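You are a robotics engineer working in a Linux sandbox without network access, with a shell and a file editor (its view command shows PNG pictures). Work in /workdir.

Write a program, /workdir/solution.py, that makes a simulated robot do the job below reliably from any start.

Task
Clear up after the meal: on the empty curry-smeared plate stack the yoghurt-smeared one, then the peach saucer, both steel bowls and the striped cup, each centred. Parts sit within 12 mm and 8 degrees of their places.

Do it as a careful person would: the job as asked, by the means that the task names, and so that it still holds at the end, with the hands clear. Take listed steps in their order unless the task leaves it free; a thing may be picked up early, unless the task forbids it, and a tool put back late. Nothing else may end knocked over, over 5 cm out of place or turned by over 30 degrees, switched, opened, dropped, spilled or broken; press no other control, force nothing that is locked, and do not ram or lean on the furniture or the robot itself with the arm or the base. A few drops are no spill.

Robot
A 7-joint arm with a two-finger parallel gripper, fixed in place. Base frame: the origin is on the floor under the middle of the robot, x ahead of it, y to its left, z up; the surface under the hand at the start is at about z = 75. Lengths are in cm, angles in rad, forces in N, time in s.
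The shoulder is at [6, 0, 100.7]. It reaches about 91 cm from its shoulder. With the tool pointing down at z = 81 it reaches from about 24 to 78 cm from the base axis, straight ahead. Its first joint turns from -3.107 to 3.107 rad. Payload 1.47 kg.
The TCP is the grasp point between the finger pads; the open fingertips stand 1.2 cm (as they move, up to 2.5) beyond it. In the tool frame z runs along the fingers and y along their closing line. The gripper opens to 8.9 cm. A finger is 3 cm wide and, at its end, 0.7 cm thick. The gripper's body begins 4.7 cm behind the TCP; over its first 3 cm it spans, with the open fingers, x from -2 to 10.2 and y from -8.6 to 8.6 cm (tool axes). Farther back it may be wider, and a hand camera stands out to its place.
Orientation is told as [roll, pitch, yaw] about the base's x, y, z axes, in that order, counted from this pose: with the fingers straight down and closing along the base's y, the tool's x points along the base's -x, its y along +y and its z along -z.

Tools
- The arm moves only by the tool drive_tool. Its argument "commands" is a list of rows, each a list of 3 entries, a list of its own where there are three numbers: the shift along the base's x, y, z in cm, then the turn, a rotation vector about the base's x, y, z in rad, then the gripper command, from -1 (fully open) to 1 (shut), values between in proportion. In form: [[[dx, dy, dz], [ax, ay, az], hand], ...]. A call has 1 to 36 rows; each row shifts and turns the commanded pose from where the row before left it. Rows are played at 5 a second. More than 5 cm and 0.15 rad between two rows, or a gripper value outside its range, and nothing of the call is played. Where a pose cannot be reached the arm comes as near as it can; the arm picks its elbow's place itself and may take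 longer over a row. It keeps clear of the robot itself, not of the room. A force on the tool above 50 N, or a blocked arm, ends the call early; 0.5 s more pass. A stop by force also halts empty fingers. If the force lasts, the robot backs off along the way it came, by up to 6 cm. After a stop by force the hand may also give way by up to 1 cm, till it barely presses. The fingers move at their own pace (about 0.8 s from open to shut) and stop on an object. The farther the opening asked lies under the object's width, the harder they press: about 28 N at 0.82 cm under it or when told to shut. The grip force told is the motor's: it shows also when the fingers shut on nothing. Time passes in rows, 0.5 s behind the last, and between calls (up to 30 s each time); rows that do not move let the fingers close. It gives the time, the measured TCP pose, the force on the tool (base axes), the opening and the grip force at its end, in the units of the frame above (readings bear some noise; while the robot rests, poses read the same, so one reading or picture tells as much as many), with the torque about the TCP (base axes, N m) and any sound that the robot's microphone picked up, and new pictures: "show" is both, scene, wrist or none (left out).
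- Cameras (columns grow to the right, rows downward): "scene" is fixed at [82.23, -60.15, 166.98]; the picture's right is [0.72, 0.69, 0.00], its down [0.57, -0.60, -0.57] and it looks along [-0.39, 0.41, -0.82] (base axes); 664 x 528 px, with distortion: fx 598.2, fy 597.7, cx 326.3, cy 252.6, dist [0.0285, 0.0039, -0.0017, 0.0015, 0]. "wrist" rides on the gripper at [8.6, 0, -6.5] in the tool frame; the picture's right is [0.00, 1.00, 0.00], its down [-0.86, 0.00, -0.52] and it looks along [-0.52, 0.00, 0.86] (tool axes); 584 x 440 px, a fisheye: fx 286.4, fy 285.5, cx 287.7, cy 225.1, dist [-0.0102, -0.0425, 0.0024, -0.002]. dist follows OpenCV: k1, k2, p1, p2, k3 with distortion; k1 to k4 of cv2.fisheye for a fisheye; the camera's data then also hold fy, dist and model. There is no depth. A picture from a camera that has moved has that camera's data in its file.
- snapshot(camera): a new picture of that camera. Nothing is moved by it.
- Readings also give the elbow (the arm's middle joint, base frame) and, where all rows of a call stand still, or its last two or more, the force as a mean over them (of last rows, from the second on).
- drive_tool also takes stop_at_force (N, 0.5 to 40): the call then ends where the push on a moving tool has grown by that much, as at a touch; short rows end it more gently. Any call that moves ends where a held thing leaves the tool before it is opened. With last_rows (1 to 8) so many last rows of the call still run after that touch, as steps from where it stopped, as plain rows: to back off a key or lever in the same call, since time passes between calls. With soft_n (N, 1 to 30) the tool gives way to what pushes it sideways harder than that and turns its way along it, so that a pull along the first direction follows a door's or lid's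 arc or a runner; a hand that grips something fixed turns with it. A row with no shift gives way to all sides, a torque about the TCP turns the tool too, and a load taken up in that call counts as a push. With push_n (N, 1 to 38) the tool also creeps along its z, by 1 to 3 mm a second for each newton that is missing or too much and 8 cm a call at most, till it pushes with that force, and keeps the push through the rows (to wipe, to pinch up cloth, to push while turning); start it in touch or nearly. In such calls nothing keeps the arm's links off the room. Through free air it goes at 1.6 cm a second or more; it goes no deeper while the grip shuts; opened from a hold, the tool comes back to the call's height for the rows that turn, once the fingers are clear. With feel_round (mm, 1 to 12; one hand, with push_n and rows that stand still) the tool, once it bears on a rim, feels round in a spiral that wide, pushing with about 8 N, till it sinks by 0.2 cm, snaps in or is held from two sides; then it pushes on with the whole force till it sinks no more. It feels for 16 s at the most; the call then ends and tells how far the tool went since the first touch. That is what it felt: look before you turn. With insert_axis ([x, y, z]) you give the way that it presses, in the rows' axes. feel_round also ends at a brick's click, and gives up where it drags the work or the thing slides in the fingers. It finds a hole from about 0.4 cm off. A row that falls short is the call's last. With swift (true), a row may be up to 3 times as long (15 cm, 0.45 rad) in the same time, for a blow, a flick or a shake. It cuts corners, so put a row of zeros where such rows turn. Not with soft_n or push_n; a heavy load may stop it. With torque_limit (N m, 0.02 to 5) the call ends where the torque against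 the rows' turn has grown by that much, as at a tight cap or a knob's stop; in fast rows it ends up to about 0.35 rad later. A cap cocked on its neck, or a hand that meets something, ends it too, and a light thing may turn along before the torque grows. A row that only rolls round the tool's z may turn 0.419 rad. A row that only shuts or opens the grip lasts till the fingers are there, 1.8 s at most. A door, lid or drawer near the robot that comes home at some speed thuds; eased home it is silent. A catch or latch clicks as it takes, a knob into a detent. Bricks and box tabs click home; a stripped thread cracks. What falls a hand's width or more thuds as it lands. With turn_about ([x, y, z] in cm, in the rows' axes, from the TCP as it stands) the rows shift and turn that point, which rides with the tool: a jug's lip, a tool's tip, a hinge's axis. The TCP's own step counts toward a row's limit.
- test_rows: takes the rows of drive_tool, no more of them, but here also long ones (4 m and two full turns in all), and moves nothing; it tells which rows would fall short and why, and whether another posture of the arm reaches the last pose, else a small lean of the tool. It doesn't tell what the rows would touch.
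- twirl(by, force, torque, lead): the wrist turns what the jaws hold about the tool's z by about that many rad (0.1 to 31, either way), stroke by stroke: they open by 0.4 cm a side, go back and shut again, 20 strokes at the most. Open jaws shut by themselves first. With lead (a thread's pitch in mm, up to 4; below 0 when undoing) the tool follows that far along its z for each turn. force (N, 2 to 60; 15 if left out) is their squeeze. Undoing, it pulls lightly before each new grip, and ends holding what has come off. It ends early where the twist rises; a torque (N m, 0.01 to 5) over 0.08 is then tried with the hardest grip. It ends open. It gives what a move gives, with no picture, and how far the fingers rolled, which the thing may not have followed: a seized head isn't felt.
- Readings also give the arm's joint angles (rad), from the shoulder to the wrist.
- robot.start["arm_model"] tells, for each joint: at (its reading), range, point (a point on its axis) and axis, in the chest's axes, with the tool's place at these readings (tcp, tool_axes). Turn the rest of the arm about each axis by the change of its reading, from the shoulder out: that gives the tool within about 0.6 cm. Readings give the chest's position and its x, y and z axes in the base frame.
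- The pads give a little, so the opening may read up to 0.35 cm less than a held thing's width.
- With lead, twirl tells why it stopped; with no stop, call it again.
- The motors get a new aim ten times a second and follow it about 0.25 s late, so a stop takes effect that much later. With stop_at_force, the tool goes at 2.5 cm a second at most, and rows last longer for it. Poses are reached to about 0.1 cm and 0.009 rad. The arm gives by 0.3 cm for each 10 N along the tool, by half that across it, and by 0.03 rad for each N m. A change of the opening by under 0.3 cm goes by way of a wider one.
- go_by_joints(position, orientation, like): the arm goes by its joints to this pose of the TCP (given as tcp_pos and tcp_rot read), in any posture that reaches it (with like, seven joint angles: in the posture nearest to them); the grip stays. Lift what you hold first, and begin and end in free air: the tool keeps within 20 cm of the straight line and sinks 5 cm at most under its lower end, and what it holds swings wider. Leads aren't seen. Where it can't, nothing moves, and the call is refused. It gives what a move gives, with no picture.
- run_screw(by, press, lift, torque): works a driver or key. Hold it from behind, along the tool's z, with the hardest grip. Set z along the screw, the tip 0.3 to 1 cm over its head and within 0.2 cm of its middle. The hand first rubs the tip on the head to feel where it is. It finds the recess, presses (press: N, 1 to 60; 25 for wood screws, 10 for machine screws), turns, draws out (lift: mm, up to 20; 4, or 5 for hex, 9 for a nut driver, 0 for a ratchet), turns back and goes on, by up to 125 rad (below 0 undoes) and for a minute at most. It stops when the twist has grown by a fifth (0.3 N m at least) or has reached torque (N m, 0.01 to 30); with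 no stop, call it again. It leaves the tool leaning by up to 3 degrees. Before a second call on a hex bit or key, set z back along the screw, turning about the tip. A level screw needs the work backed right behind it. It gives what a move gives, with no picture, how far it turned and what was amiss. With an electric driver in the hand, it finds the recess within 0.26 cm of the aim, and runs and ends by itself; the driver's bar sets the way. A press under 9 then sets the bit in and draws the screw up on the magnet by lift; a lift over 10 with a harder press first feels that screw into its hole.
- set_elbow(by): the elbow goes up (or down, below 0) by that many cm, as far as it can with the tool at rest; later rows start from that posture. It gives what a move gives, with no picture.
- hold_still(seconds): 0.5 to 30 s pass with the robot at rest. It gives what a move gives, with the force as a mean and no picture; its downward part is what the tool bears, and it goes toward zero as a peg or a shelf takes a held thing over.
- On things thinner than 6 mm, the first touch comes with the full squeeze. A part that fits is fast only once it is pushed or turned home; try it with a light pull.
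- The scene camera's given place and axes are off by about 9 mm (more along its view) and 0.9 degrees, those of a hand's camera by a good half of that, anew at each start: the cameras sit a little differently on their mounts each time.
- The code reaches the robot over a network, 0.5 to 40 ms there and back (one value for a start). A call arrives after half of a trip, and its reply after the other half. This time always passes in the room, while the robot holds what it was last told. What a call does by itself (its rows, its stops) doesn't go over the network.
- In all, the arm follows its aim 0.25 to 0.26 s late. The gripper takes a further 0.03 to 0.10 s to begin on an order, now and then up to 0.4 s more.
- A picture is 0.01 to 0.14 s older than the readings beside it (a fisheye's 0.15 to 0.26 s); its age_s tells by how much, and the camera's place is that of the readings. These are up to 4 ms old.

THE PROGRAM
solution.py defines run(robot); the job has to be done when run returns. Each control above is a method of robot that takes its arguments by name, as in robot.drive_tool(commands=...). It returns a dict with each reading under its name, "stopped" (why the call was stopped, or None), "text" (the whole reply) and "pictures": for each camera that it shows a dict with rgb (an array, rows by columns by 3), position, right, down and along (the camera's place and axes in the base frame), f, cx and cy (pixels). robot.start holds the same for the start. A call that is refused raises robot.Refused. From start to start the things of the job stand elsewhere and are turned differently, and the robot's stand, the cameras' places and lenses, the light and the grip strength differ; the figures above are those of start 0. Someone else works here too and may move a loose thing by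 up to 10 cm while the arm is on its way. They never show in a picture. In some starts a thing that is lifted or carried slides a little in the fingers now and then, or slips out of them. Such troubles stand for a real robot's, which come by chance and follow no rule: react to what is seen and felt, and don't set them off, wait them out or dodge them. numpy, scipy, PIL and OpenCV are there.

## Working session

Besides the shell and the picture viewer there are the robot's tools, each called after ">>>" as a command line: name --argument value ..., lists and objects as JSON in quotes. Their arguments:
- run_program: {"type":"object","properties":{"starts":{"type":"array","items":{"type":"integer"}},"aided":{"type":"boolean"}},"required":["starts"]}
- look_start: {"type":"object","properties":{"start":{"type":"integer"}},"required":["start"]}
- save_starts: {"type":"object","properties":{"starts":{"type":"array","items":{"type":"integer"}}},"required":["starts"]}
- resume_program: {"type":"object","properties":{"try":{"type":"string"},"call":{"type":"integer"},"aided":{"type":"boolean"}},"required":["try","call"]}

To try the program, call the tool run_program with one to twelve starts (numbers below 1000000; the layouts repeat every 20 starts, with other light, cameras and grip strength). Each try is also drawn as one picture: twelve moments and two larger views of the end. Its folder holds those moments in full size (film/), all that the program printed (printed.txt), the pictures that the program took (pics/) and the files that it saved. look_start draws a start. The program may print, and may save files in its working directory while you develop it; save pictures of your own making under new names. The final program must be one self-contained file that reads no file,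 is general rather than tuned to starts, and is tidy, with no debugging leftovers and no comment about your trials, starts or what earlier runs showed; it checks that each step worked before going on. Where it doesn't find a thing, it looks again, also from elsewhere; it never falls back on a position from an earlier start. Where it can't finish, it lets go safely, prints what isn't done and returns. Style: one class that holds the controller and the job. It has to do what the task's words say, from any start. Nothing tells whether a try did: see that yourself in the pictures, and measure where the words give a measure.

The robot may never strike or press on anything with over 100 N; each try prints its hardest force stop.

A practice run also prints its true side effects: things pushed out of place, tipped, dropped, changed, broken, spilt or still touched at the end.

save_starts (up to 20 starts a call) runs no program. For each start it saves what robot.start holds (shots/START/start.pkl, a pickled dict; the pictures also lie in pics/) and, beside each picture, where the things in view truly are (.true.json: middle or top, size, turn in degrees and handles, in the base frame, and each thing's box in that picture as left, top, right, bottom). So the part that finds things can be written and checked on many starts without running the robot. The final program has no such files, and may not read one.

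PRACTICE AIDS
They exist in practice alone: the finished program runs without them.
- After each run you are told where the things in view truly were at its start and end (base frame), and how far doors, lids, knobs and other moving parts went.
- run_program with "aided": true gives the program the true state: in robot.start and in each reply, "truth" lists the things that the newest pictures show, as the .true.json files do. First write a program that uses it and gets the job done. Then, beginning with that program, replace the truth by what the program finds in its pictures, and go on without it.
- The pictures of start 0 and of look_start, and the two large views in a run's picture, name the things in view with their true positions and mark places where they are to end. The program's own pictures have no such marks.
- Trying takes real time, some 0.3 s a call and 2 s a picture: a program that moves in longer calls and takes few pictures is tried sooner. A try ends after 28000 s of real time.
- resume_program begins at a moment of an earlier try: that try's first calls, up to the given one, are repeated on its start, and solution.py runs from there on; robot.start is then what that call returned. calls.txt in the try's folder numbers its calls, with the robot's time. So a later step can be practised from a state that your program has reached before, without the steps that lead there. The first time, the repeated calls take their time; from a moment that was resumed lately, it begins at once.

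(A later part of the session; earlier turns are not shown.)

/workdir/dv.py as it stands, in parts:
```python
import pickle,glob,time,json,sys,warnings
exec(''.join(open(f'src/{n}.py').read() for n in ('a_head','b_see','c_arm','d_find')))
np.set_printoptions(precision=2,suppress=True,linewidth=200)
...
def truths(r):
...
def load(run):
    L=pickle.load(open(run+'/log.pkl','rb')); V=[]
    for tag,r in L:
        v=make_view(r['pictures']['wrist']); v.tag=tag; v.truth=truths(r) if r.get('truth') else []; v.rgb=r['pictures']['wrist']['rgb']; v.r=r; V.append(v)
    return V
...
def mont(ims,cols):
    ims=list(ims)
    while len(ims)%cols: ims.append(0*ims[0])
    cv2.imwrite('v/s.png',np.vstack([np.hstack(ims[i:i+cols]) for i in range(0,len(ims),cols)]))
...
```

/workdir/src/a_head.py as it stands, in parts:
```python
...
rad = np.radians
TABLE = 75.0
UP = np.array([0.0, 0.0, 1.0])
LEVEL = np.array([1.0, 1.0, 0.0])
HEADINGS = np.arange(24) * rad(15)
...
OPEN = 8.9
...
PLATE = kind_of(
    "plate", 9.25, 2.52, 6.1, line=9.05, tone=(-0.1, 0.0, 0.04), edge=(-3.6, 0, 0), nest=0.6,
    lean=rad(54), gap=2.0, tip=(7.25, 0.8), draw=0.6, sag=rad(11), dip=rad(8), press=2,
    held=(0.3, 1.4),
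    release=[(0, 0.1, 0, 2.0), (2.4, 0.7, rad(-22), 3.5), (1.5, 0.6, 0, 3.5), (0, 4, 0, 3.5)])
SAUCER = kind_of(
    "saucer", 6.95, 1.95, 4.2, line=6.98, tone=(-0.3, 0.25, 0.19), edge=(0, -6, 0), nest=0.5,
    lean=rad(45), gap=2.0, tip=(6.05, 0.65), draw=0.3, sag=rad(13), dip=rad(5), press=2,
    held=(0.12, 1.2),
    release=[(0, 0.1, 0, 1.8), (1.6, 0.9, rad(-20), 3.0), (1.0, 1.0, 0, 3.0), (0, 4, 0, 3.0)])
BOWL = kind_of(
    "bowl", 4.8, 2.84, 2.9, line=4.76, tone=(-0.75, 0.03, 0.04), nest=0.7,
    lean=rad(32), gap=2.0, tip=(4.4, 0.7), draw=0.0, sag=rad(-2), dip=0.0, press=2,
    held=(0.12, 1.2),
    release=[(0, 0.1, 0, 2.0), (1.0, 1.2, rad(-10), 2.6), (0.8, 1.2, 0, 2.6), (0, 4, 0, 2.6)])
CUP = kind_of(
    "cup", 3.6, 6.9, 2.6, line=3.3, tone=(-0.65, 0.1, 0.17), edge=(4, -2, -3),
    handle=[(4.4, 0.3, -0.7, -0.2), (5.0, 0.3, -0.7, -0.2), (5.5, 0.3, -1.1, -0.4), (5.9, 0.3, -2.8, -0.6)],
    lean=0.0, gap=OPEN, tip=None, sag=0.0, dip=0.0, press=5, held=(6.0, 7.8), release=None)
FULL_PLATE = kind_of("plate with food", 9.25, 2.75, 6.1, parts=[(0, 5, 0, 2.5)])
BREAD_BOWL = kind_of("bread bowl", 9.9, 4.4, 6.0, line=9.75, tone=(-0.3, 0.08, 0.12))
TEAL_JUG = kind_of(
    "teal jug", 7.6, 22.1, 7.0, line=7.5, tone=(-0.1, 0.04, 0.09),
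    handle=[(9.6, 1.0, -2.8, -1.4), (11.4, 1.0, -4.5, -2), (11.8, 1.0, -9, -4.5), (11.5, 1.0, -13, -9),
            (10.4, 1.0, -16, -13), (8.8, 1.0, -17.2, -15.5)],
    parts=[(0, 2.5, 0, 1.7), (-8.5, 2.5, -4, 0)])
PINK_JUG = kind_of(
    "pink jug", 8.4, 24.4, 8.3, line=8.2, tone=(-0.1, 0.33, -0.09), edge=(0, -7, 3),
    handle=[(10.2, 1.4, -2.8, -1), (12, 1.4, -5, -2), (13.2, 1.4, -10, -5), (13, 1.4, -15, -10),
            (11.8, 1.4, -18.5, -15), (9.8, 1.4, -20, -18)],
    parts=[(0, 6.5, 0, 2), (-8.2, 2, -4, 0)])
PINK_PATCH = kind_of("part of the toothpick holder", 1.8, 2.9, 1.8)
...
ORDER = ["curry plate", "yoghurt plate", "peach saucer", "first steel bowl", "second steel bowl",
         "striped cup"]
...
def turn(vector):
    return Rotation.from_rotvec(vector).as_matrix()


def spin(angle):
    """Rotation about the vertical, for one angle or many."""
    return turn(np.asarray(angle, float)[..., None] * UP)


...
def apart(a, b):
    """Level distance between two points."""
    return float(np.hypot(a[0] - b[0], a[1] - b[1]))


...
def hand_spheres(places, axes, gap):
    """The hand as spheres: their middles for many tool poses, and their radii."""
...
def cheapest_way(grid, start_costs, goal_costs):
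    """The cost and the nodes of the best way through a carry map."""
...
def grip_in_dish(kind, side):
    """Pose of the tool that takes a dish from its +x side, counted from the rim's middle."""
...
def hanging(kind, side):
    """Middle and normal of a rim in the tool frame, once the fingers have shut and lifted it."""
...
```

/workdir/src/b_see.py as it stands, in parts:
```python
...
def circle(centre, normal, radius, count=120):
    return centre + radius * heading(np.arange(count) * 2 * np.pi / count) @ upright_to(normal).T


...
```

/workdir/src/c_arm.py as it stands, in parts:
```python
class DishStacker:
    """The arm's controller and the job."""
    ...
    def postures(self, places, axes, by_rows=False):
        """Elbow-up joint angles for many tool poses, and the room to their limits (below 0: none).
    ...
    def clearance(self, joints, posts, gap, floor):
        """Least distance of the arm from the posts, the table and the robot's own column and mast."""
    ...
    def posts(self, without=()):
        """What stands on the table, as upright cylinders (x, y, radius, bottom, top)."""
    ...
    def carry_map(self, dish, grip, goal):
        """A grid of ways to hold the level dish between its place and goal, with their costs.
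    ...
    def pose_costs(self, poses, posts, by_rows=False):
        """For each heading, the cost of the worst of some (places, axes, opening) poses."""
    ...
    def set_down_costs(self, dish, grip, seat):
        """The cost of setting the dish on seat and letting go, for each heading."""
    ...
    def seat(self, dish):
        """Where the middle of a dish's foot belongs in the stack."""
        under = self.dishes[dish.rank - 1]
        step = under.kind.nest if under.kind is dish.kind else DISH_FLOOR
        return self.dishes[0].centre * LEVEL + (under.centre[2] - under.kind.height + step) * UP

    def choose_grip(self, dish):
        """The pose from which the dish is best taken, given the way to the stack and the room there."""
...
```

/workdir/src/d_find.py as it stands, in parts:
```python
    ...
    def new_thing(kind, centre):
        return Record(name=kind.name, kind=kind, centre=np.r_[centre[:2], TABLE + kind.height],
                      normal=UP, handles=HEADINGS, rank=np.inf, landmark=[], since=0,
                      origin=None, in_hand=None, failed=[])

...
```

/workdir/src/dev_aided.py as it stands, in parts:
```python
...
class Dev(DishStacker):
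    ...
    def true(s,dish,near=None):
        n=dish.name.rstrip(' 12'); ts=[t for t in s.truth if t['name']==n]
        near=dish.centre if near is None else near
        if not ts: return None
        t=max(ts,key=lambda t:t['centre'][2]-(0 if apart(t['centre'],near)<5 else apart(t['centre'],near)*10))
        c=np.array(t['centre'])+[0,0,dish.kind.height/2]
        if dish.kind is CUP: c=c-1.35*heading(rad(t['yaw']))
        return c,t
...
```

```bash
                return views
        raise RuntimeError(f"the {dish.name} isn't to be seen")

    def find_stack(self, dish, views, noise=0.0):
        """Follow the stack under a dish by its upper plate; tells whether the views show it."""
        plate = self.dishes[min(dish.rank - 1, 1)]
        rim = self.find(plate, views, freedom(0.5, 0.1))
        if rim and apart(rim.centre, plate.centre) > noise:
            shift = (rim.centre - plate.centre) * LEVEL
            for under in self.dishes[:dish.rank]:
                self.relocate(under, under.centre + shift, under.normal)
        return rim is not None
'''
open('src/d_find.py','w').write(s)
s=open('src/c_arm.py').read().replace("[1, 1, 0])","LEVEL)"); open('src/c_arm.py','w').write(s)
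s=open('src/a_head.py').read().replace('''WANTED = [''','''DISH_NAMES = [kind.name for kind in (PLATE, SAUCER, BOWL, CUP)]
WANTED = ['''); open('src/a_head.py','w').write(s)
E
grep -n "LEVEL" src/c_arm.py | head -20
cat > src/e_job.py <<'E'

    # ------------------------------------------------------------ handling a dish

    def holding(self, dish):
        low, high = dish.kind.held
        return low < self.reading["finger_gap"] < high and self.reading["finger_force"] > 5

    def still_there(self, dish, noise):
        """Look from where the hand is; tells whether the dish stands about where it was thought to."""
        view, before = self.look(), dish.centre
        rim = self.find(dish, [view], freedom(0.5, 0.1))
        if rim and apart(rim.centre, before) > noise:
            self.relocate(dish, rim.centre * LEVEL + before * UP, dish.normal)
        return rim is not None and apart(dish.centre, before) < 1.2

    def pick_up(self, dish):
        """Take the dish and lift it, looking at it again at each stage; tells whether it was still there."""
        kind = dish.kind
        for _ in range(3):
            if kind.handle:
                self.find_handle(dish)
                if abs(np.sin(dish.handles - dish.handles[0])).max() > 0.3:
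                    self.look_at(dish.centre, slant=rad(40))
        dish.origin = dish.centre - kind.height * dish.normal
        angle, side = self.choose_grip(dish)
        offset, axes = (upright_to(dish.normal) @ spin(angle) @ part for part in grip_in_dish(kind, side))
        back = offset - APPROACH * axes[:, 2]
        self.set_opening(kind.gap)
        self.travel(dish.centre + back + HOVER * UP, axes)
        for step, noise in ((back, 0.0), (offset, 0.6)):
            if not self.still_there(dish, noise):
                raise RuntimeError(f"the {dish.name} has been moved")
            place = dish.centre + step
            self.drive([(place, axes, kind.gap)], pace=0.5, stop_at_force=3)
            if np.linalg.norm(self.pose()[0] - place) > 0.45:
                dish.failed.append(angle)
                raise RuntimeError(f"the hand met something on its way to the {dish.name}")
        if not self.still_there(dish, 1.2):
            raise RuntimeError(f"the {dish.name} has been moved")
        dish.landmark = []
        if kind.tip is None:
            self.set_opening(2 * kind.radius - 0.9)
            self.shift(2.5 * UP, pace=0.8, rest=2)
        else:
            self.set_opening(0.0)
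            sag = turn(kind.sag * np.cross(UP, heading(angle))) @ upright_to(dish.normal).T
            self.drive([(place + 0.8 * UP, axes, 0.0), (place + 2.3 * UP, sag @ axes, 0.0)], pace=0.6, rest=2)
        if not self.holding(dish):
            dish.failed.append(angle)
            raise RuntimeError(f"the fingers missed the {dish.name}")
        dish.gripped = dish.in_hand = hanging(kind, side)

    def level_grip(self, dish, view):
        """Measure the dish in the hand; gives the tool's pose, counted from its levelled rim."""
        if not self.holding(dish):
            raise RuntimeError(f"the {dish.name} slipped out")
        place, axes = self.pose()
        best = Record(score=0.3, centre=place + axes @ dish.in_hand[0], normal=axes @ dish.in_hand[1])
        for (middle, normal), play in ((dish.gripped, 1), (dish.in_hand, 1), (dish.in_hand, 3)):
            centre = place + axes @ middle
            rim = fit_rim([view], dish.kind, centre, axes @ normal, play * play_in_hand(place, axes, centre))
            if rim.score > best.score + 0.06:
                best = rim
        dish.centre, dish.normal = best.centre, best.normal
        dish.in_hand = axes.T @ (best.centre - place), axes.T @ best.normal
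        level = upright_to(dish.normal).T
        return level @ (place - dish.centre), level @ axes

    def carry(self, dish, grip, seat):
        """Carry the held dish a stretch of the best way to seat."""
        grid = self.carry_map(dish, grip, seat)
        grid.cost[grid.starts[0]] = 1.0
        total, way = cheapest_way(grid, np.where(HEADINGS == 0, 0, np.inf), self.set_down_costs(dish, grip, seat))
        if not np.isfinite(total):
            raise RuntimeError(f"there is no way to carry the {dish.name}")
        way = way if len(way) < 14 else way[:10]
        self.drive([(grid.places[n], grid.axes[n], self.opening) for n in way], pace=1.2, rest=1)

    def deliver(self, dish, spot=None):
        """Bring the held dish to the stack or to spot, centre it there, lower it by touch and let go."""
        kind, corrections = dish.kind, 0
        for _ in range(16):
            view = self.look()
            grip = self.level_grip(dish, view)
            if spot is None and apart(dish.centre, self.seat(dish)) < 3:
                if not self.find_stack(dish, [view], noise=0.6):
                    raise RuntimeError("the stack isn't to be seen")
            seat = self.seat(dish) if spot is None else spot
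            if apart(dish.centre, seat) >= 3:
                self.review([view])
                self.carry(dish, grip, seat)
                continue
            place, axes = set_down_pose(kind, grip, seat)
            here, tool = self.aim = self.pose()
            askew = Rotation.from_matrix(axes @ tool.T).magnitude()
            if corrections == 3 or apart(place, here) < 0.3 and askew < rad(2.5):
                break
            corrections += 1
            self.drive([(np.r_[place[:2], max(here[2], place[2] + 2.8)], axes, self.opening)], pace=1.0, rest=2)
        else:
            raise RuntimeError(f"the {dish.name} doesn't get to its place")
        self.drive([(np.r_[place[:2], here[2]], axes, self.opening)])
        touched = self.drive([(place - 0.8 * UP, axes, self.opening)], pace=0.3, stop_at_force=kind.press)
        if spot is None and not (touched and self.pose()[0][2] < place[2] + 2.2):
            raise RuntimeError(f"the {dish.name} didn't meet the stack at its height")
        self.let_go(dish)
        self.relocate(dish, seat + kind.height * UP)

    def let_go(self, dish):
        """Open, and draw the outer finger from under the rim while it turns steep, so it drags nothing."""
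        place, axes = self.aim = self.pose()
        middle, dish.in_hand = dish.in_hand[0], None
        if dish.kind.release is None:
            self.set_opening(OPEN)
            self.shift(7 * UP, pace=1.0)
            return
        out = unit(-(axes @ middle) * LEVEL)
        side = np.sign(axes[:, 1] @ (out - UP))

        def outer_tip(gap):
            return np.array([0, side * gap / 2, fingertip_reach(gap)])

        self.opening = self.reading["finger_gap"]
        tip, steps = place + axes @ outer_tip(self.opening), []
        for outward, rise, lean, gap in dish.kind.release:
            tip = tip + outward * out + rise * UP
            axes = turn(lean * np.cross(UP, out)) @ axes
            steps.append((tip - axes @ outer_tip(gap), axes, gap))
        self.drive(steps[:1], pace=0.3, rest=2)
        self.drive(steps[1:-1], pace=0.5)
        self.drive(steps[-1:])

    def nudge(self, dish):
        """Press on the floor of a dish that sits askew in the stack, and draw it to the middle."""
        floor = dish.centre - (dish.kind.height - DISH_FLOOR) * dish.normal
        shift = (self.seat(dish) - floor) * LEVEL
        place = floor + fingertip_reach(0.3) * UP
        places, tools = np.tile(place, (len(HEADINGS), 1)), spin(HEADINGS) @ TOOL_DOWN
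        costs = self.pose_costs([(places, tools, 0.3), (places + HOVER * UP, tools, 0.3)],
                                self.posts(without=self.dishes[:dish.rank + 1]))
        axes = tools[(costs - 3 * tools[:, :, 0] @ self.pose()[1][:, 0]).argmin()]
        self.set_opening(0.3)
        self.travel(place + HOVER * UP, axes)
        self.drive([(place + 1.2 * UP, axes, 0.3)], pace=0.5, stop_at_force=3)
        if not self.drive([(place - 1.0 * UP, axes, 0.3)], pace=0.2, stop_at_force=3):
            raise RuntimeError(f"the fingers didn't meet the {dish.name}")
        self.shift(shift, pace=0.15, rest=4, push_n=6)
        self.aim = self.pose()
        self.shift(HOVER * UP, pace=1.0)

    def clear_hand(self, dish):
        """After a trouble: put back what the hand holds, and draw the hand away."""
        place, axes = self.aim = self.pose()
        if dish.in_hand is not None and self.holding(dish):
            try:
                self.shift(1.5 * UP, pace=1.0, rest=1)
                self.deliver(dish, dish.origin)
                return
            except RuntimeError:
                self.aim = self.pose()
                if dish.in_hand is not None and self.holding(dish):
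                    self.shift(-12 * UP, pace=0.4, stop_at_force=2)
        place, axes = self.aim = self.pose()
        if dish.in_hand is not None:
            under = (place + axes @ dish.in_hand[0]) * LEVEL + TABLE * UP
            if apart(under, self.seat(dish)) < PLATE.radius:
                under[2] = self.seat(dish)[2]
            self.relocate(dish, under + dish.kind.height * UP)
            dish.in_hand = None
        self.set_opening(max(self.opening, dish.kind.gap))
        if place[2] < TABLE + 12:
            self.shift(-2.5 * axes[:, 2], pace=0.5, stop_at_force=8)
            self.shift(HOVER * UP, pace=0.5, stop_at_force=8)

    # ------------------------------------------------------------ the job

    def bearing(self):
        """The direction from the shoulder to the spot of the table that the fixed camera looks at."""
        scene = self.robot.start["pictures"]["scene"]
        eye, along = np.array(scene["position"]), np.array(scene["along"])
        middle = eye + along * (TABLE - eye[2]) / along[2] - self.shoulder
        return np.arctan2(middle[1], middle[0])

    def survey(self):
        """Find the dishes and what stands round them, and put the dishes in the stack's order."""
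        self.shift(max(0.0, TABLE + 37 - self.aim[0][2]) * UP, pace=4)
        self.set_opening(0.4)
        for radius, span in ((42, 1.2), (54, 1.4), (32, 1.8)):
            self.sweep(self.bearing(), radius, span)
            missing = self.take_stock(self.views) if self.views else DISH_NAMES
            if not missing:
                break
        if set(missing) & set(DISH_NAMES):
            raise RuntimeError(f"not found: {', '.join(missing)}")
        self.refine_stock()
        self.floor = TABLE
        plates, saucer, bowls, cup = ([thing for thing in self.things if thing.kind is kind]
                                      for kind in (PLATE, SAUCER, BOWL, CUP))
        plates = self.tell_plates(plates)
        bowls.sort(key=lambda bowl: apart(bowl.centre, plates[0].centre))
        self.dishes = plates + saucer + bowls + cup
        for rank, (dish, name) in enumerate(zip(self.dishes, ORDER)):
            dish.rank, dish.name = rank, name
        self.find_holder(self.views)
        self.outline = ConvexHull([thing.centre[:2] for thing in self.things]).equations

    def tell_plates(self, plates):
        """The two empty plates: the curry plate, then the one with the creamy smear of yoghurt."""
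        for target in ((plates[0].centre + plates[1].centre) / 2, plates[0].centre, plates[1].centre):
            self.look_at(target, 30, rad(25))
            self.refine_stock()
            cream = []
            for plate in plates:
                smears = np.array([smear(view, plate, self.others(plate)) for view in self.views[plate.since:]])
                cream.append(np.nanmedian(smears) if np.isfinite(smears).any() else np.nan)
            if np.max(cream) > 1.7 * np.min(cream) + 0.002:
                break
        if not np.max(cream) > 1.2 * np.min(cream):
            raise RuntimeError("the yoghurt plate can't be told from the curry plate")
        return [plates[n] for n in np.argsort(cream)]

    def misfit(self, dish):
        """How far a dish is from its place in the stack (cm), and how far it leans (degrees)."""
        off = dish.centre - dish.kind.height / 2 * (dish.normal + UP) - self.seat(dish)
        return float(np.linalg.norm(off)), float(np.degrees(tilt_of(dish.normal)))

    def inspect(self, dish):
        """Locate a dish and, if it is on the stack, the stack under it; gives its misfit."""
        views = self.locate(dish)
        if dish.rank > 1 and apart(dish.centre, self.seat(dish)) < PLATE.radius:
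            self.find_stack(dish, views)
        elif dish.rank == 1 and self.misfit(dish)[0] < 2.5 and self.misfit(dish)[1] < 2.5:
            if abs(dish.centre[2] - PLATE.height - self.seat(dish)[2]) < 0.3:  # nested, so on one axis
                self.relocate(self.dishes[0], dish.centre * LEVEL + self.dishes[0].centre * UP)
        return self.misfit(dish)

    def stack(self, dish):
        """Get one dish onto the stack, and work on it till it is seen to sit centred and level."""
        mends = 0
        for _ in range(9):
            try:
                off, lean = self.inspect(dish)
                if off < min(0.6 + 0.12 * mends, 0.95) and lean < min(4.2 + 0.8 * mends, 6.5):
                    return
                mends += off < 4
                if off < 4 and dish.kind.tip:
                    self.nudge(dish)
                else:
                    self.pick_up(dish)
                    self.deliver(dish)
            except RuntimeError as trouble:
                print(f"{dish.name}: {trouble}")
                self.clear_hand(dish)
                if "stack" in str(trouble):
                    self.find_stack(dish, self.look_at(self.seat(dish), 30))
        raise RuntimeError(f"the {dish.name} doesn't sit in its place")

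    def run(self):
        done = 1
        try:
            self.survey()
            for dish in self.dishes[1:]:
                self.stack(dish)
                done += 1
            print("All dishes are stacked on the curry plate.")
        except RuntimeError as trouble:
            print(f"Stopped: {trouble}. Not stacked: {', '.join(ORDER[done:])}.")


def run(robot):
    DishStacker(robot).run()
E
python3 - <<'E'
s=open('/workdir/src/a_head.py').read()
s=s.replace("WANTED = [",'''ORDER = ["curry plate", "yoghurt plate", "peach saucer", "first steel bowl", "second steel bowl",
         "striped cup"]
WANTED = [''')
s=s.replace("dip=rad(8), held","dip=rad(8), press=2,\n    held").replace("dip=rad(5), held","dip=rad(5), press=2,\n    held").replace("sag=rad(-2), dip=0.0, held","sag=rad(-2), dip=0.0, press=2,\n    held").replace("sag=0.0, dip=0.0, held","sag=0.0, dip=0.0, press=5, held")
open('/workdir/src/a_head.py','w').write(s)
E
cat > build.sh <<'E'
#!/bin/sh
cat src/a_head.py src/b_see.py src/c_arm.py src/d_find.py src/e_job.py > solution.py
[ "$1" = dev ] && cat src/dev.py >> solution.py
python3 -m py_compile solution.py
E
sh build.sh; cat shots/3/pics/*scene*.true.json | head -c 1500; ls shots/3/pics; head -30 runs/009_start3/log.txt; tail -3 runs/009_start3/log.txt; grep -c . runs/009_start3/log.txt; grep ' \. ' runs/009_start3/log.txt | tail -1
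```

```text
212:            inward = unit((self.shoulder - point) * LEVEL)
262:        spots = (start * LEVEL + (TABLE + kind.height) * UP
271:        lift = np.minimum(3.3, 2.4 + 0.15 * np.linalg.norm((spots - dish.origin) * LEVEL, axis=1))
303:            out = unit(turns @ grip[0] * LEVEL)
313:        return self.dishes[0].centre * LEVEL + (under.centre[2] - under.kind.height + step) * UP
{"time_s": 0.0, "things": [{"name": "curry plate", "centre": [29.6, 33.3, 76.4], "size": [18.5, 18.5, 2.8], "yaw": -50.0, "tilt": 0, "foot_top_z": [75.0, 77.8], "box": [432, 258, 500, 331]}, {"name": "yoghurt plate", "centre": [29.6, 14.5, 76.4], "size": [18.5, 18.5, 2.8], "yaw": -15.0, "tilt": 0, "foot_top_z": [75.0, 77.8], "box": [313, 250, 368, 322]}, {"name": "peach saucer", "centre": [41.8, 45.9, 76.1], "size": [13.8, 13.8, 2.2], "yaw": -81.0, "tilt": 0, "foot_top_z": [75.0, 77.2], "box": [482, 321, 562, 384]}, {"name": "steel bowl", "centre": [28.3, -28.7, 76.5], "size": [9.6, 9.6, 3.0], "yaw": -86.0, "tilt": 0, "foot_top_z": [75.0, 78.0], "box": [111, 244, 161, 283]}, {"name": "steel bowl", "centre": [58.4, -8.4, 76.5], "size": [9.6, 9.6, 3.0], "yaw": -84.0, "tilt": 0, "foot_top_z": [75.0, 78.0], "box": [172, 374, 231, 425]}, {"name": "striped cup", "centre": [28.4, -2.4, 78.4], "size": [9.9, 7.2, 6.8], "yaw": -80.0, "tilt": 0, "foot_top_z": [75.0, 81.8], "box": [241, 244, 291, 280]}, {"name": "holder cap", "centre": [25.5, 46.6, 76.4], "size": [2.9, 2.9, 1.1], "yaw": -49.0, "tilt": 90, "foot_top_z": [75.0, 77.9], "box": [511, 278, 524, 293]}, {"name": "toothpick holder", "centre": [27.9, 48.9, 76.4], "size": [2.9, 2.9, 6.2], "yaw": -46.0, "tilt": 90, "foot_top_z": [75.0, 77.9], "box": [513, 279, 550, 312]}, {"name": "pizza box left front ear", "centre": [25.7, 64.1, 75.1], "handles":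 [[26.8, 61.8, 75.1]], "moves": "turns", "axis": [-1.0, 0.0, 0.0], "pivot": [25.6, 67.000_scene.json
000_scene.png
000_scene.true.json
000_wrist.json
000_wrist.png
000_wrist.true.json
   . drive t 1.1 dt 1.1 [ 13.07  42.76 112.  ] 8.87 [0.3, 0.7, 0.0]   
az 0.5888734345804206
   . drive t 3.2 dt 2.1 [ 13.1   42.75 112.01] 0.37 [0.5, -0.3, 0.6]   
   . go_by t 4.5 dt 1.3 [  9.26  42.07 115.02] 0.37 [0.0, 0.6, 0.8] dq 0.09 dp 0.03  
   . go_by t 5.8 dt 1.3 [ 27.27  36.39 115.06] 0.37 [0.5, -0.3, 0.0] dq 0.04 dp 0.11  
   . go_by t 7.2 dt 1.4 [ 40.98  23.56 115.02] 0.37 [0.1, -0.3, 0.0] dq 0.01 dp 0.05  
   . go_by t 9.1 dt 1.9 [ 47.79   6.14 115.  ] 0.37 [-0.1, 0.2, -0.2] dq 0.22 dp 0.10  
   . go_by t 10.4 dt 1.3 [ 48.05  -3.37 115.02] 0.37 [-0.3, -0.1, 0.0] dq 0.23 dp 0.07  
   . go_by t 12.5 dt 2.1 [ 46.23 -12.76 114.99] 0.37 [0.1, 0.1, 0.3] dq 0.05 dp 0.04  
   . go_by t 13.8 dt 1.3 [ 36.71 -28.98 115.01] 0.37 [-0.8, 0.8, 0.1] dq 0.03 dp 0.03  
   . go_by t 16.0 dt 2.2 [ 41.19  -4.68 107.37] 0.37 [-0.9, 0.9, 0.6] dq 0.00 dp 0.09  
   . go_by t 18.1 dt 2.1 [29.93 13.61 96.51] 0.37 [0.2, 0.1, -1.3] dq 0.02 dp 0.01  
   . go_by t 19.8 dt 1.7 [29.18 18.92 96.81] 0.37 [-1.0, -0.1, 0.0] dq 0.01 dp 0.05  
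   . go_by t 21.6 dt 1.8 [27.62 27.36 98.62] 0.37 [1.2, 0.4, 0.4] dq 0.01 dp 0.04  
== yoghurt plate
   . go_by t 25.3 dt 3.7 [24.15 19.54 91.52] 0.37 [-0.2, 0.6, -0.2] dq 0.01 dp 0.04  
   . drive t 27.8 dt 2.5 [24.15 19.54 91.52] 1.97 [-0.1, -0.2, -0.2]   
   . go_by t 32.3 dt 4.5 [20.12 21.11 87.13] 1.97 [0.0, -0.6, -0.3] dq 0.02 dp 0.05  
   . drive t 35.9 dt 3.6 [20.14 21.15 80.  ] 1.97 [-0.9, 0.1, 0.0]   
   . drive t 38.0 dt 2.1 [22.44 19.51 77.95] 1.97 [-0.5, 0.1, 1.2]   
   . drive t 39.5 dt 1.5 [22.48 19.48 78.03] 1.06 [0.1, -0.7, 2.5]   
   . drive t 41.6 dt 2.1 [22.51 19.55 80.92] 0.79 [-1.0, 0.0, -2.5]   
HAND yoghurt plate true-pred [ 0.08 -0.07  0.7 ] tilt 2 pred 0.2 gap 0.79
   . drive t 42.8 dt 1.2 [22.56 19.56 81.16] 0.79 [0.1, 0.7, -2.5]   
   . go_by t 44.2 dt 1.4 [21.99 33.   81.4 ] 0.83 [-0.5, 1.3, -2.7] dq 0.03 dp 0.03  
   . go_by t 45.2 dt 1.0 [21.97 37.72 81.36] 0.83 [0.2, 0.5, -1.8] dq 0.03 dp 0.08  
   . go_by t 46.0 dt 0.8 [23.97 40.08 81.37] 0.83 [1.0, 0.5, -3.4] dq 0.02 dp 0.07  
HAND yoghurt plate true-pred [-0.12 -0.15 -0.59] tilt 3 pred 0.1 gap 0.83
   . drive t 47.3 dt 1.3 [24.49 39.82 83.21] 0.83 [0.9, -0.1, -2.4]   
HAND yoghurt plate true-pred [-0.14  0.18  0.08] tilt 10 pred 7.9 gap 0.83
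END steel bowl 2 [-0.1  -0.4   2.42] 0
END striped cup [ 0.35 -0.05  6.62] 0
real 333.3385615348816
157
   . go_by t 237.6 dt 2.9 [26.24 36.12 92.49] 8.87 [0.1, -0.3, -0.1] dq 0.19 dp 0.09  
```

```bash
cd /workdir && sed -i "s/for n in ('a_head','b_see','c_arm','d_find')/for n in ('a_head','b_see','c_arm','d_find','e_job')/" dv.py && cat > tp.py <<'E'
from dv import *
def world(n):
    st=pickle.load(open(f'shots/{n}/start.pkl','rb')); d=DishStacker(Record(start=st))
    T=truths({'truth':[t for c in('scene','wrist') for t in json.load(open(f'shots/{n}/pics/000_{c}.true.json'))['things']]})
    U=[]
    for t in T:
        if all(apart(t.centre,u.centre)>3 for u in U): U.append(t)
    N={t.name:t for t in U}; ref={'curry plate':(29.6,38.3),'yoghurt plate':(29.6,19.5),'striped cup':(28.4,2.6)}
    a,b=[k for k in ref if k in N][:2]
    ang=np.arctan2(*(N[a].centre-N[b].centre)[1::-1])-np.arctan2(ref[a][1]-ref[b][1],ref[a][0]-ref[b][0]); ang=round(ang/rad(45))*rad(45)
    Rz=spin(ang); o=N[a].centre*LEVEL-Rz@[*ref[a],0]; W=lambda x,y:o+Rz@[x,y,0]
    def add(kind,c,h=None):
        t=d.new_thing(kind,c); d.things.append(t)
        if h is not None: t.handles=np.array([h])
        return t
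    D=[add(PLATE,W(*ref['curry plate'])),add(PLATE,W(*ref['yoghurt plate'])),add(SAUCER,N['peach saucer'].centre if 'peach saucer' in N else W(45,51))]
    B=[t.centre for t in U if t.kind is BOWL]
    for c in (W(28,-22),W(57,-3)):
        if len(B)<2 and all(apart(c,b)>15 for b in B): B.append(c)
    D+=[add(BOWL,c) for c in sorted(B,key=lambda c:apart(c,D[0].centre))]
    D.append(add(CUP,N['striped cup'].centre,N['striped cup'].handle) if 'striped cup' in N else add(CUP,W(28.4,2.6),1.))
    add(TEAL_JUG,W(46.8,29),ang+rad(208)); add(PINK_JUG,W(55.1,13),ang+rad(182)); add(BREAD_BOWL,W(67,-21.5)); add(FULL_PLATE,W(67,44.5)); add(PINK_PATCH,W(26,52)); add(PINK_PATCH,W(29,55))
    d.dishes=D
    for r,(t,nm) in enumerate(zip(D,ORDER)): t.rank,t.name=r,nm
    d.outline=ConvexHull([t.centre[:2] for t in d.things]).equations; d.floor=TABLE
    return d,o,Rz,ang
if __name__=='__main__':
  ims=[]
  for n in map(int,sys.argv[1:] or range(20)):
    d,o,Rz,ang=world(n); s=f'{n:2d} a{np.degrees(ang):4.0f}'; t0=time.time()
    im=np.full((460,380,3),255,np.uint8); P=lambda p:tuple(int(v) for v in ((Rz.T@(np.r_[p[:2],0]-o))[:2]*[4,-4]+[40,290]))
    for x,y,r,b,t in d.posts(): cv2.circle(im,P([x,y]),int(4*r),(0,0,0) if t>87 else (170,170,170),1)
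    cv2.circle(im,P(d.shoulder),26,(0,0,0),2); cv2.putText(im,str(n),(5,20),0,.7,(0,0,0),2)
    for dish,col in zip(d.dishes[1:],[(200,0,0),(0,140,255),(0,160,0),(200,0,200),(0,0,255)]):
        k=dish.kind; seat=d.seat(dish); dish.origin=dish.centre-k.height*UP
        try:
            a,side=d.choose_grip(dish)
            tool=spin(a)@turn([0,k.sag,0])@grip_in_dish(k,side)[1]; grip=(-tool@hanging(k,side)[0],tool)
            g=d.carry_map(dish,grip,seat); tot,way=cheapest_way(g,np.where(HEADINGS==0,0,np.inf),d.set_down_costs(dish,grip,seat))
            c=g.places[way]+g.axes[way]@hanging(k,side)[0]
            pl,ax=(spin(a)@p for p in grip_in_dish(k,side)); j,sp=d.postures((dish.centre+pl)[None],ax[None]); pr=d.clearance(j,d.posts([dish]),k.gap,60)[0]
            s+=f' | pick{pr:4.1f} room{g.room[way[0]]:4.1f}/{g.room[way[1:]].min():4.1f}/{g.room[way[-1]]:4.1f} lift{(c[:,2]-75-k.height).max():4.1f} n{len(way):2d}'
            for q,p in zip(c,g.places[way]): cv2.line(im,P(q),P(p),col,1); cv2.circle(im,P(q),2,col,-1)
        except RuntimeError as e: s+=f' | {e}'
        dish.centre=seat+k.height*UP
    print(s,round(time.time()-t0)); ims.append(im)
  mont(ims,5)
E
python3 tp.py
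```

```text
 0 a -45 | there is no room to take the yoghurt plate | pick 2.6 room 6.4/ 4.8/ 5.0 lift 4.6 n 9 | pick 2.7 room 5.0/ 3.7/ 6.8 lift 8.4 n27 | pick15.8 room 8.4/ 2.5/ 3.7 lift 8.4 n26 | pick 6.9 room 6.8/ 4.1/ 4.9 lift 6.5 n15 9
 1 a -45 | there is no room to take the yoghurt plate | pick 4.6 room 7.2/ 3.9/ 5.0 lift 4.6 n 9 | pick 3.8 room 3.8/ 3.0/ 6.8 lift 8.4 n25 | pick15.8 room 8.4/ 3.2/ 6.8 lift 8.4 n26 | pick 6.8 room 6.7/ 4.0/ 4.9 lift 6.5 n15 9
 2 a   0 | there is no room to take the yoghurt plate | pick 0.1 room 7.2/ 3.0/ 3.0 lift 4.8 n 8 | pick 2.7 room 5.4/ 1.3/ 6.8 lift 8.4 n28 | pick10.5 room 8.4/ 3.2/ 6.5 lift 8.4 n26 | there is no room to take the striped cup 9
 3 a   0 | there is no room to take the yoghurt plate | pick 3.1 room 7.3/ 3.1/ 3.1 lift 4.6 n 8 | pick 2.7 room 3.5/ 1.6/ 6.8 lift 8.4 n33 | pick15.8 room 8.4/ 3.6/ 7.2 lift 8.4 n26 | pick 0.6 room 0.6/ 2.6/ 4.8 lift 6.5 n16 10
 4 a   0 | there is no room to take the yoghurt plate | pick 3.3 room 7.2/ 3.1/ 3.1 lift 4.6 n 8 | pick 2.7 room 5.4/ 1.0/ 4.5 lift 8.4 n32 | pick14.1 room 8.4/ 3.2/ 7.2 lift 8.4 n25 | pick 1.1 room 1.1/ 2.8/ 4.8 lift 6.5 n16 10
 5 a -45 | there is no room to take the yoghurt plate | pick 1.5 room 7.9/ 5.0/ 5.0 lift 4.6 n 9 | pick 2.7 room 3.8/ 2.7/ 6.8 lift 8.4 n27 | pick13.6 room 8.4/ 2.7/ 7.2 lift 8.4 n25 | pick 6.9 room 6.9/ 4.1/ 4.9 lift 6.5 n15 10
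 6 a -45 | there is no room to take the yoghurt plate | pick 4.1 room 6.6/ 5.0/ 5.0 lift 4.6 n 9 | pick 2.7 room 6.3/ 2.5/ 6.8 lift 8.4 n28 | pick15.8 room 8.4/ 3.0/ 6.8 lift 8.4 n25 | pick 6.8 room 6.7/ 4.1/ 4.9 lift 6.5 n15 10
 7 a   0 | there is no room to take the yoghurt plate | pick 1.1 room 7.0/ 2.9/ 2.9 lift 4.8 n 9 | pick 4.0 room 2.6/ 1.5/ 6.8 lift 8.4 n24 | pick13.8 room 8.4/ 4.0/ 7.2 lift 8.4 n26 | pick 1.0 room 1.0/ 2.9/ 3.8 lift 6.5 n16 9
 8 a   0 | there is no room to take the yoghurt plate | pick 4.9 room 7.2/ 3.1/ 3.1 lift 4.6 n 9 | pick 2.7 room 3.9/ 0.8/ 4.5 lift 8.4 n32 | pick15.6 room 8.4/ 3.5/ 7.2 lift 8.4 n27 | pick 0.6 room 0.6/ 2.6/ 4.8 lift 6.5 n16 10
 9 a   0 | there is no room to take the yoghurt plate | pick 3.2 room 7.2/ 3.7/ 3.7 lift 4.6 n10 | pick 2.7 room 3.7/ 1.3/ 6.8 lift 8.4 n27 | pick11.6 room 8.4/ 3.2/ 7.2 lift 8.4 n25 | pick 0.9 room 0.9/ 2.9/ 4.8 lift 6.5 n16 10
10 a   0 | there is no room to take the yoghurt plate | pick 2.3 room 7.3/ 2.9/ 2.9 lift 4.8 n 9 | pick 2.9 room 2.8/ 2.0/ 6.8 lift 8.4 n25 | pick11.3 room 8.4/ 4.0/ 7.2 lift 8.4 n25 | pick 0.9 room 0.9/ 2.9/ 4.8 lift 6.5 n16 10
11 a -45 | there is no room to take the yoghurt plate | pick 2.9 room 7.6/ 3.5/ 5.0 lift 4.6 n 9 | pick 2.7 room 4.7/ 3.3/ 3.5 lift 8.4 n26 | pick15.8 room 8.4/ 3.6/ 3.6 lift 8.4 n25 | pick 6.9 room 6.8/ 4.1/ 4.9 lift 6.5 n15 10
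12 a -45 | there is no room to take the yoghurt plate | pick 3.2 room 7.2/ 4.5/ 5.0 lift 4.6 n10 | pick 2.7 room 5.0/ 3.6/ 6.8 lift 8.4 n27 | pick 7.9 room 8.4/ 2.2/ 7.2 lift 7.6 n26 | pick 7.8 room 7.2/ 3.6/ 5.5 lift 6.5 n15 10
13 a -45 | there is no room to take the yoghurt plate | pick 0.4 room 5.7/ 5.0/ 5.0 lift 4.6 n 8 | pick 3.8 room 4.9/ 3.2/ 7.2 lift 8.4 n25 | pick15.8 room 8.4/ 2.6/ 7.2 lift 8.4 n26 | pick 6.9 room 6.8/ 4.0/ 4.9 lift 6.5 n15 10
14 a   0 | there is no room to take the yoghurt plate | pick 4.3 room 7.2/ 3.1/ 3.1 lift 4.6 n 9 | pick 2.7 room 3.4/ 1.5/ 6.8 lift 8.4 n33 | pick15.8 room 8.4/ 3.3/ 7.2 lift 8.4 n26 | pick 0.6 room 0.6/ 2.6/ 4.8 lift 6.5 n16 9
15 a -45 | there is no room to take the yoghurt plate | pick 4.8 room 7.2/ 3.7/ 5.0 lift 4.6 n 9 | pick 4.0 room 2.1/ 2.4/ 7.2 lift 8.4 n23 | pick 9.6 room 8.4/ 3.2/ 7.2 lift 8.4 n26 | pick 6.4 room 4.4/ 3.4/ 3.8 lift 6.5 n15 9
16 a -90 | there is no room to take the yoghurt plate | pick 1.2 room 7.2/ 3.6/ 5.0 lift 4.8 n 9 | pick 2.9 room 4.7/ 2.9/ 3.6 lift 8.4 n24 | pick 8.1 room 8.4/ 3.5/ 7.2 lift 8.4 n25 | pick 6.7 room 5.3/ 3.7/ 4.7 lift 6.5 n15 9
17 a -45 | there is no room to take the yoghurt plate | pick 3.1 room 7.1/ 5.0/ 5.0 lift 4.6 n10 | pick 2.7 room 4.6/ 2.6/ 6.8 lift 8.4 n26 | pick15.8 room 8.4/ 3.2/ 6.8 lift 8.4 n26 | pick 5.9 room 4.0/ 3.7/ 4.7 lift 6.5 n15 9
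18 a   0 | there is no room to take the yoghurt plate | pick-0.2 room 7.0/ 3.0/ 3.0 lift 4.8 n 8 | pick 2.7 room 4.7/ 1.6/ 6.8 lift 8.4 n25 | pick 8.0 room 8.4/ 3.2/ 6.5 lift 8.4 n25 | pick-0.0 room-0.0/ 1.9/ 3.8 lift 6.5 n16 9
19 a -45 | there is no room to take the yoghurt plate | pick 4.2 room 6.8/ 5.0/ 5.0 lift 4.6 n 9 | pick 2.7 room 6.3/ 3.5/ 6.8 lift 8.4 n27 | pick15.8 room 8.4/ 3.1/ 6.8 lift 8.4 n26 | pick 6.8 room 6.7/ 4.1/ 4.9 lift 6.5 n15 9
```

View /workdir/v/s.png

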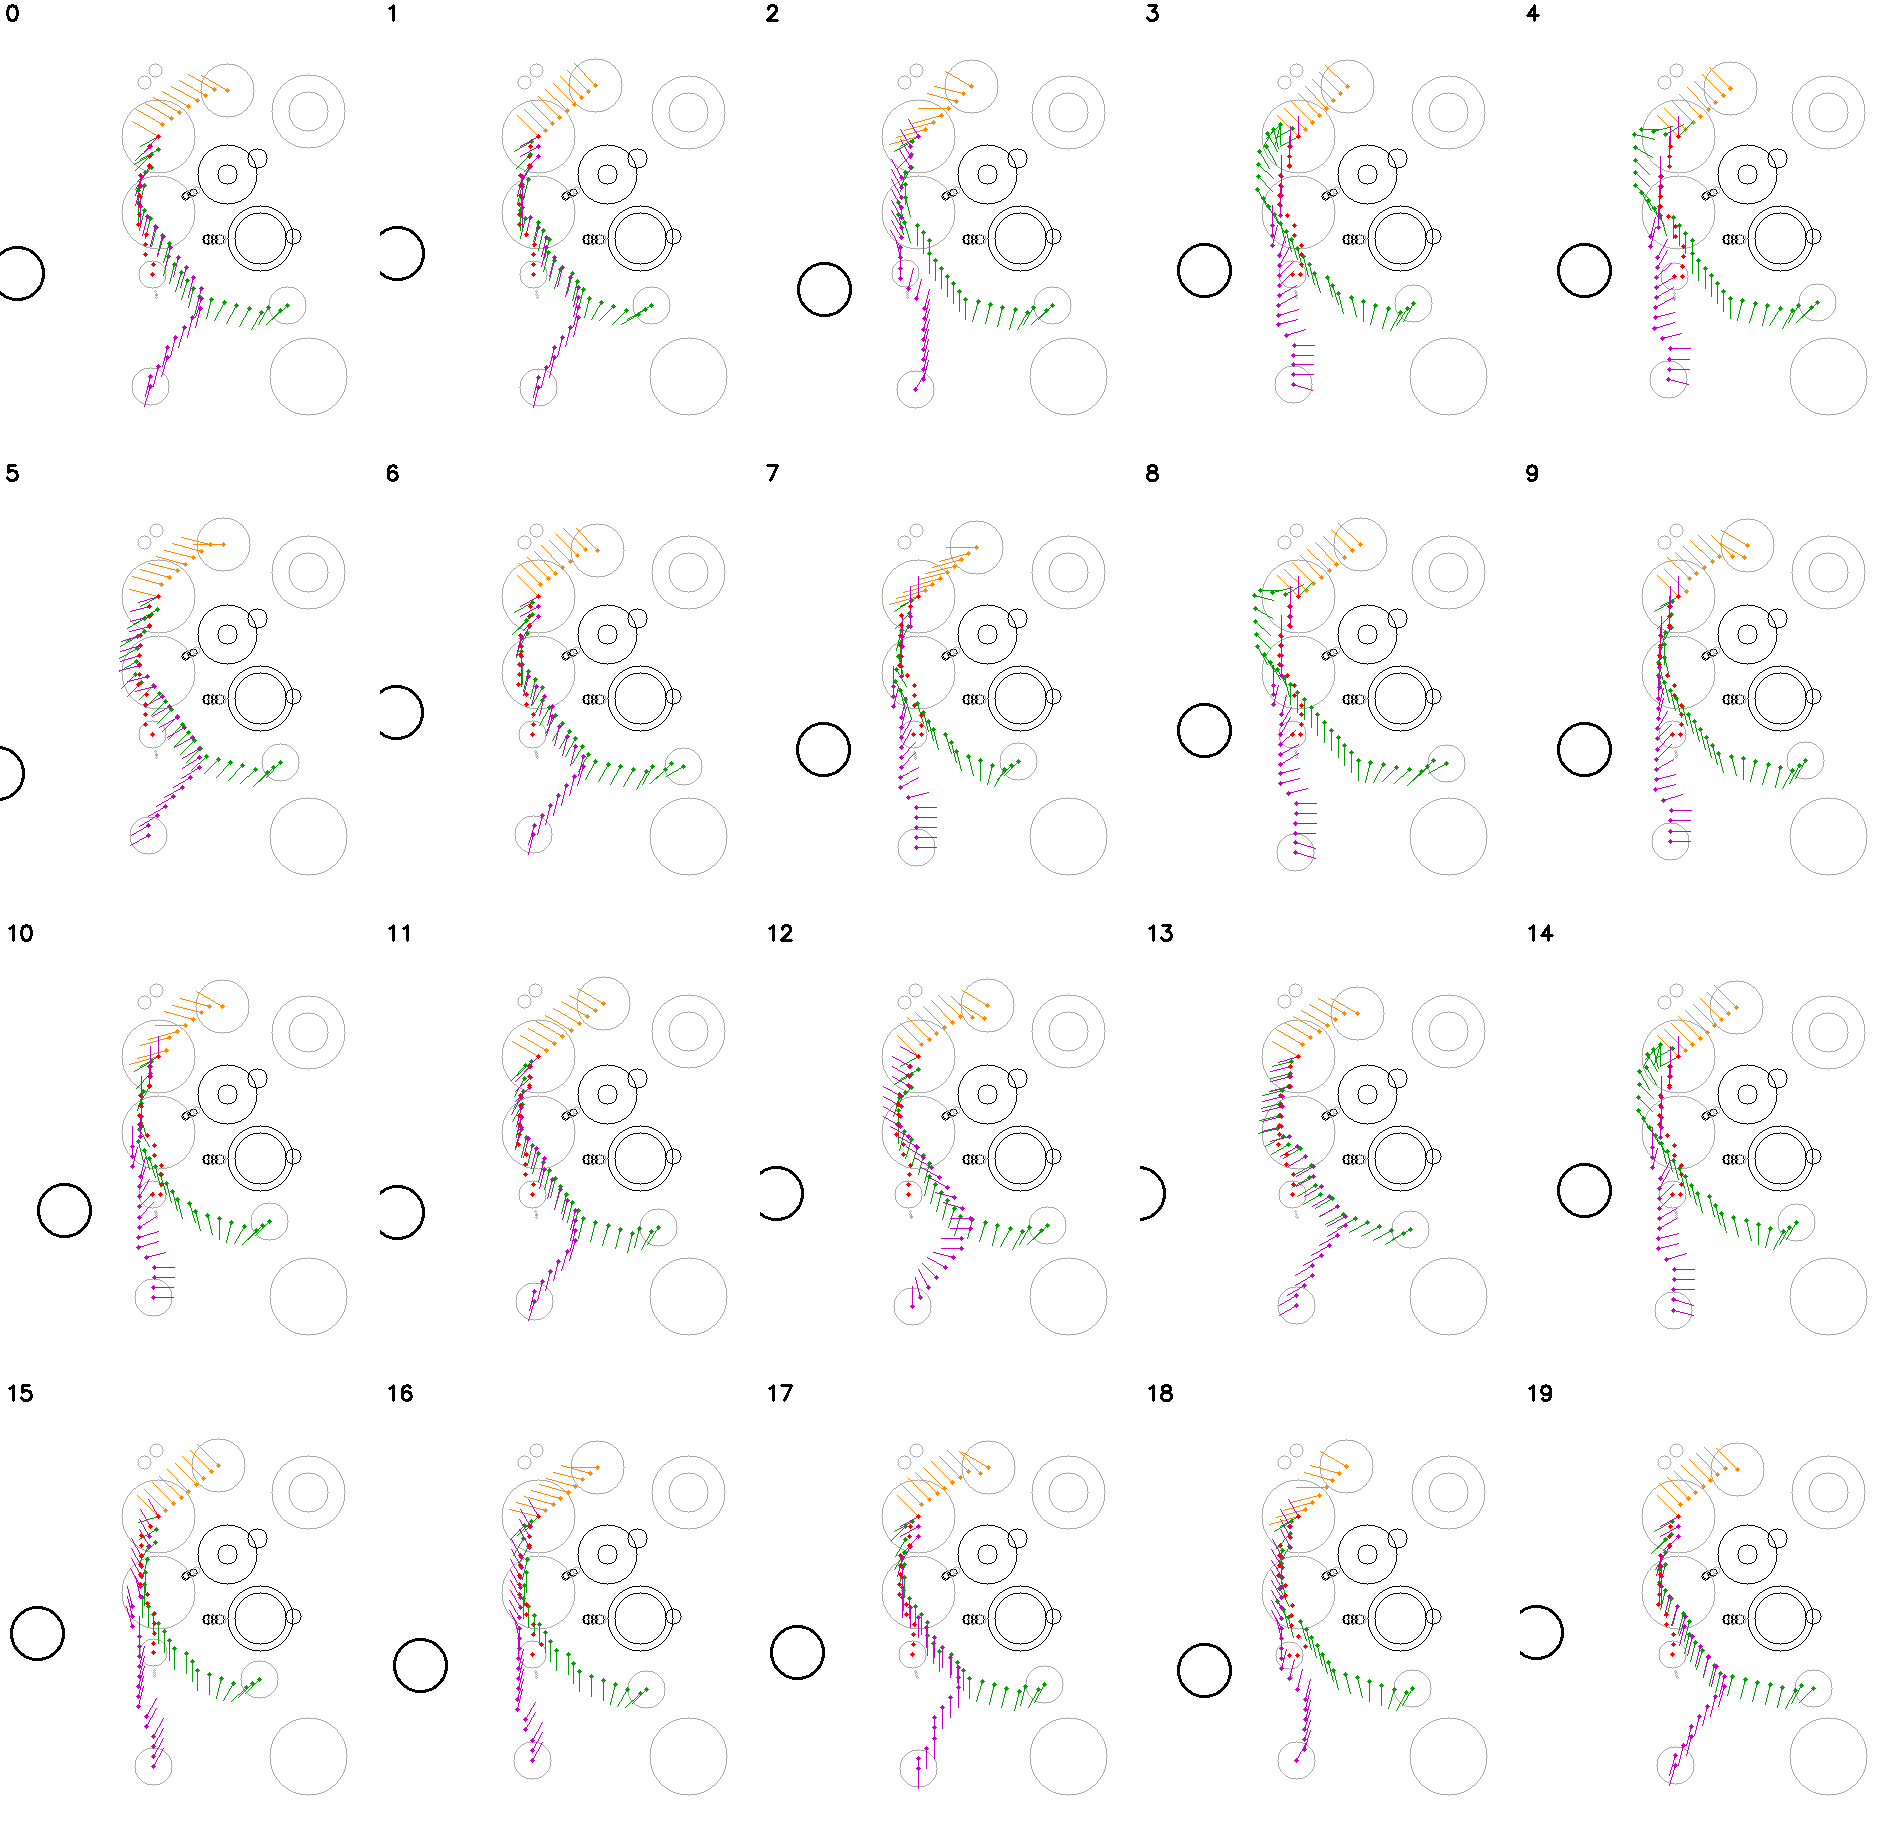

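```bash
cd /workdir && cat > tq.py <<'E'
from tp import *
d,o,Rz,ang=world(2); dish=d.dishes[1]; k=dish.kind; dish.origin=dish.centre-k.height*UP; seat=d.seat(dish)
for side in(1,-1):
    place,axes=grip_in_dish(k,side); T=spin(HEADINGS); pl,ax=dish.centre+T@place,T@axes
    h,r=hand_spheres(pl,ax,k.gap); print((h[0,:,2]-r)-75)
    print('pick',d.pose_costs([(pl,ax,k.gap)],d.posts([dish])).round())
    tool=turn([0,k.sag,0])@axes; grip=-tool@hanging(k,side)[0],tool
    print('down',d.set_down_costs(dish,grip,seat).round()); g=d.carry_map(dish,grip,seat); print('start',g.room[g.starts]); print('goal',g.room[g.goals]); print(g.places[g.starts][:,2])
dish=d.dishes[5]; k=CUP; place,axes=grip_in_dish(k,1); pl,ax=dish.centre+T@place,T@axes; j,sp=d.postures(pl,ax); print(np.degrees(dish.handles),dish.centre,sp,d.clearance(j,d.posts([dish]),OPEN,60),j[0],sep='\n')
E
python3 tq.py
```

```text
[ 0.35  1.12  0.75  2.38  3.13  2.3   4.19  8.25  9.4   6.04  5.14  6.16  7.88 10.42 13.16  4.89  7.64]
pick [  inf   inf   inf   inf   inf   inf   inf   inf   inf   30.    7.   36.   inf   inf   inf   inf   inf   inf   inf 9738.   inf   inf   inf   inf]
down [  inf   inf   inf   inf   inf   inf   inf 4233.   inf   inf   inf   inf   inf   inf   18.   29.   inf   inf   inf   inf   inf   inf   inf   inf]
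start [-8.26 -7.58 -9.05 -7.79 -4.69 -1.57 -1.57 -1.57 -1.57 -1.57 -1.57 -1.57 -3.61 -5.23 -3.31 -2.35 -1.57 -1.57 -1.57 -1.57 -1.57 -2.4  -5.92 -8.1 ]
goal [ -6.15  -3.5   -0.78   2.67   2.7    2.7    2.7    2.7    2.7    2.7    0.9   -0.48   0.17   0.73   1.35   2.7   -3.16  -0.34  -1.71  -4.45  -7.69  -6.71 -11.54  -9.03]
[87.22 87.89 87.89 87.89 87.22 87.22 87.22 87.22 87.22 87.22 87.22 87.22 87.22 87.22 87.22 87.22 87.22 87.22 87.22 87.22 87.22 88.18 89.14 89.14]
[ 2.3   4.19  8.25  9.4   6.04  0.35  1.12  0.75  2.38  3.13  5.14  6.16  7.88 10.42 13.16  4.89  7.64]
pick [inf inf inf inf inf inf inf inf inf 40. 40. 36. inf inf inf inf inf inf inf inf inf inf inf inf]
down [  inf   inf   inf   inf   inf   inf   inf 4147.  364.   21.  115.  568.   73.   28.   16.   29.   inf   36.   inf   inf   inf   inf   inf   inf]
start [-6.56 -7.79 -9.05 -6.85 -8.23 -4.56 -1.57 -1.57 -1.57 -1.57 -1.57 -1.57 -3.61 -5.23 -3.31 -2.35 -1.57 -1.57 -1.57 -1.57 -1.57 -0.98 -5.92 -8.1 ]
goal [ -8.32  -6.98  -4.84  -1.83   1.95   2.7    2.7    2.7    2.7    2.7    0.9   -0.48   0.17   0.73   1.35   2.7   -3.16   2.7   -0.18  -1.7   -4.57  -7.84 -11.54  -8.33]
[87.22 87.89 87.89 87.89 87.22 87.22 87.22 87.22 87.22 87.22 87.22 87.22 87.22 87.22 87.22 87.22 87.22 87.22 87.22 87.22 87.22 88.18 89.14 89.14]
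[-85.]
[26.48  4.04 81.9 ]
[-0.02 -0.02 -0.02 -0.02 -0.02 -0.02 -0.02 -0.06 -0.02 -0.02 -0.02 -0.02 -0.02 -0.02 -0.02 -0.02 -0.02 -0.02 -0.02 -0.02 -0.02 -0.02 -0.02 -0.02]
[-0.72 -0.72 -0.72 -0.72 -0.72 -0.72 -0.72 -0.72 -0.72 -0.72 -0.72 -0.72 -0.72 -0.72 -0.72 -0.72 -0.72 -0.72 -0.72 -0.72 -0.72 -0.72 -0.72 -0.72]
[ 0.19 -0.69  0.    3.14  0.    0.7  -1.38]
```

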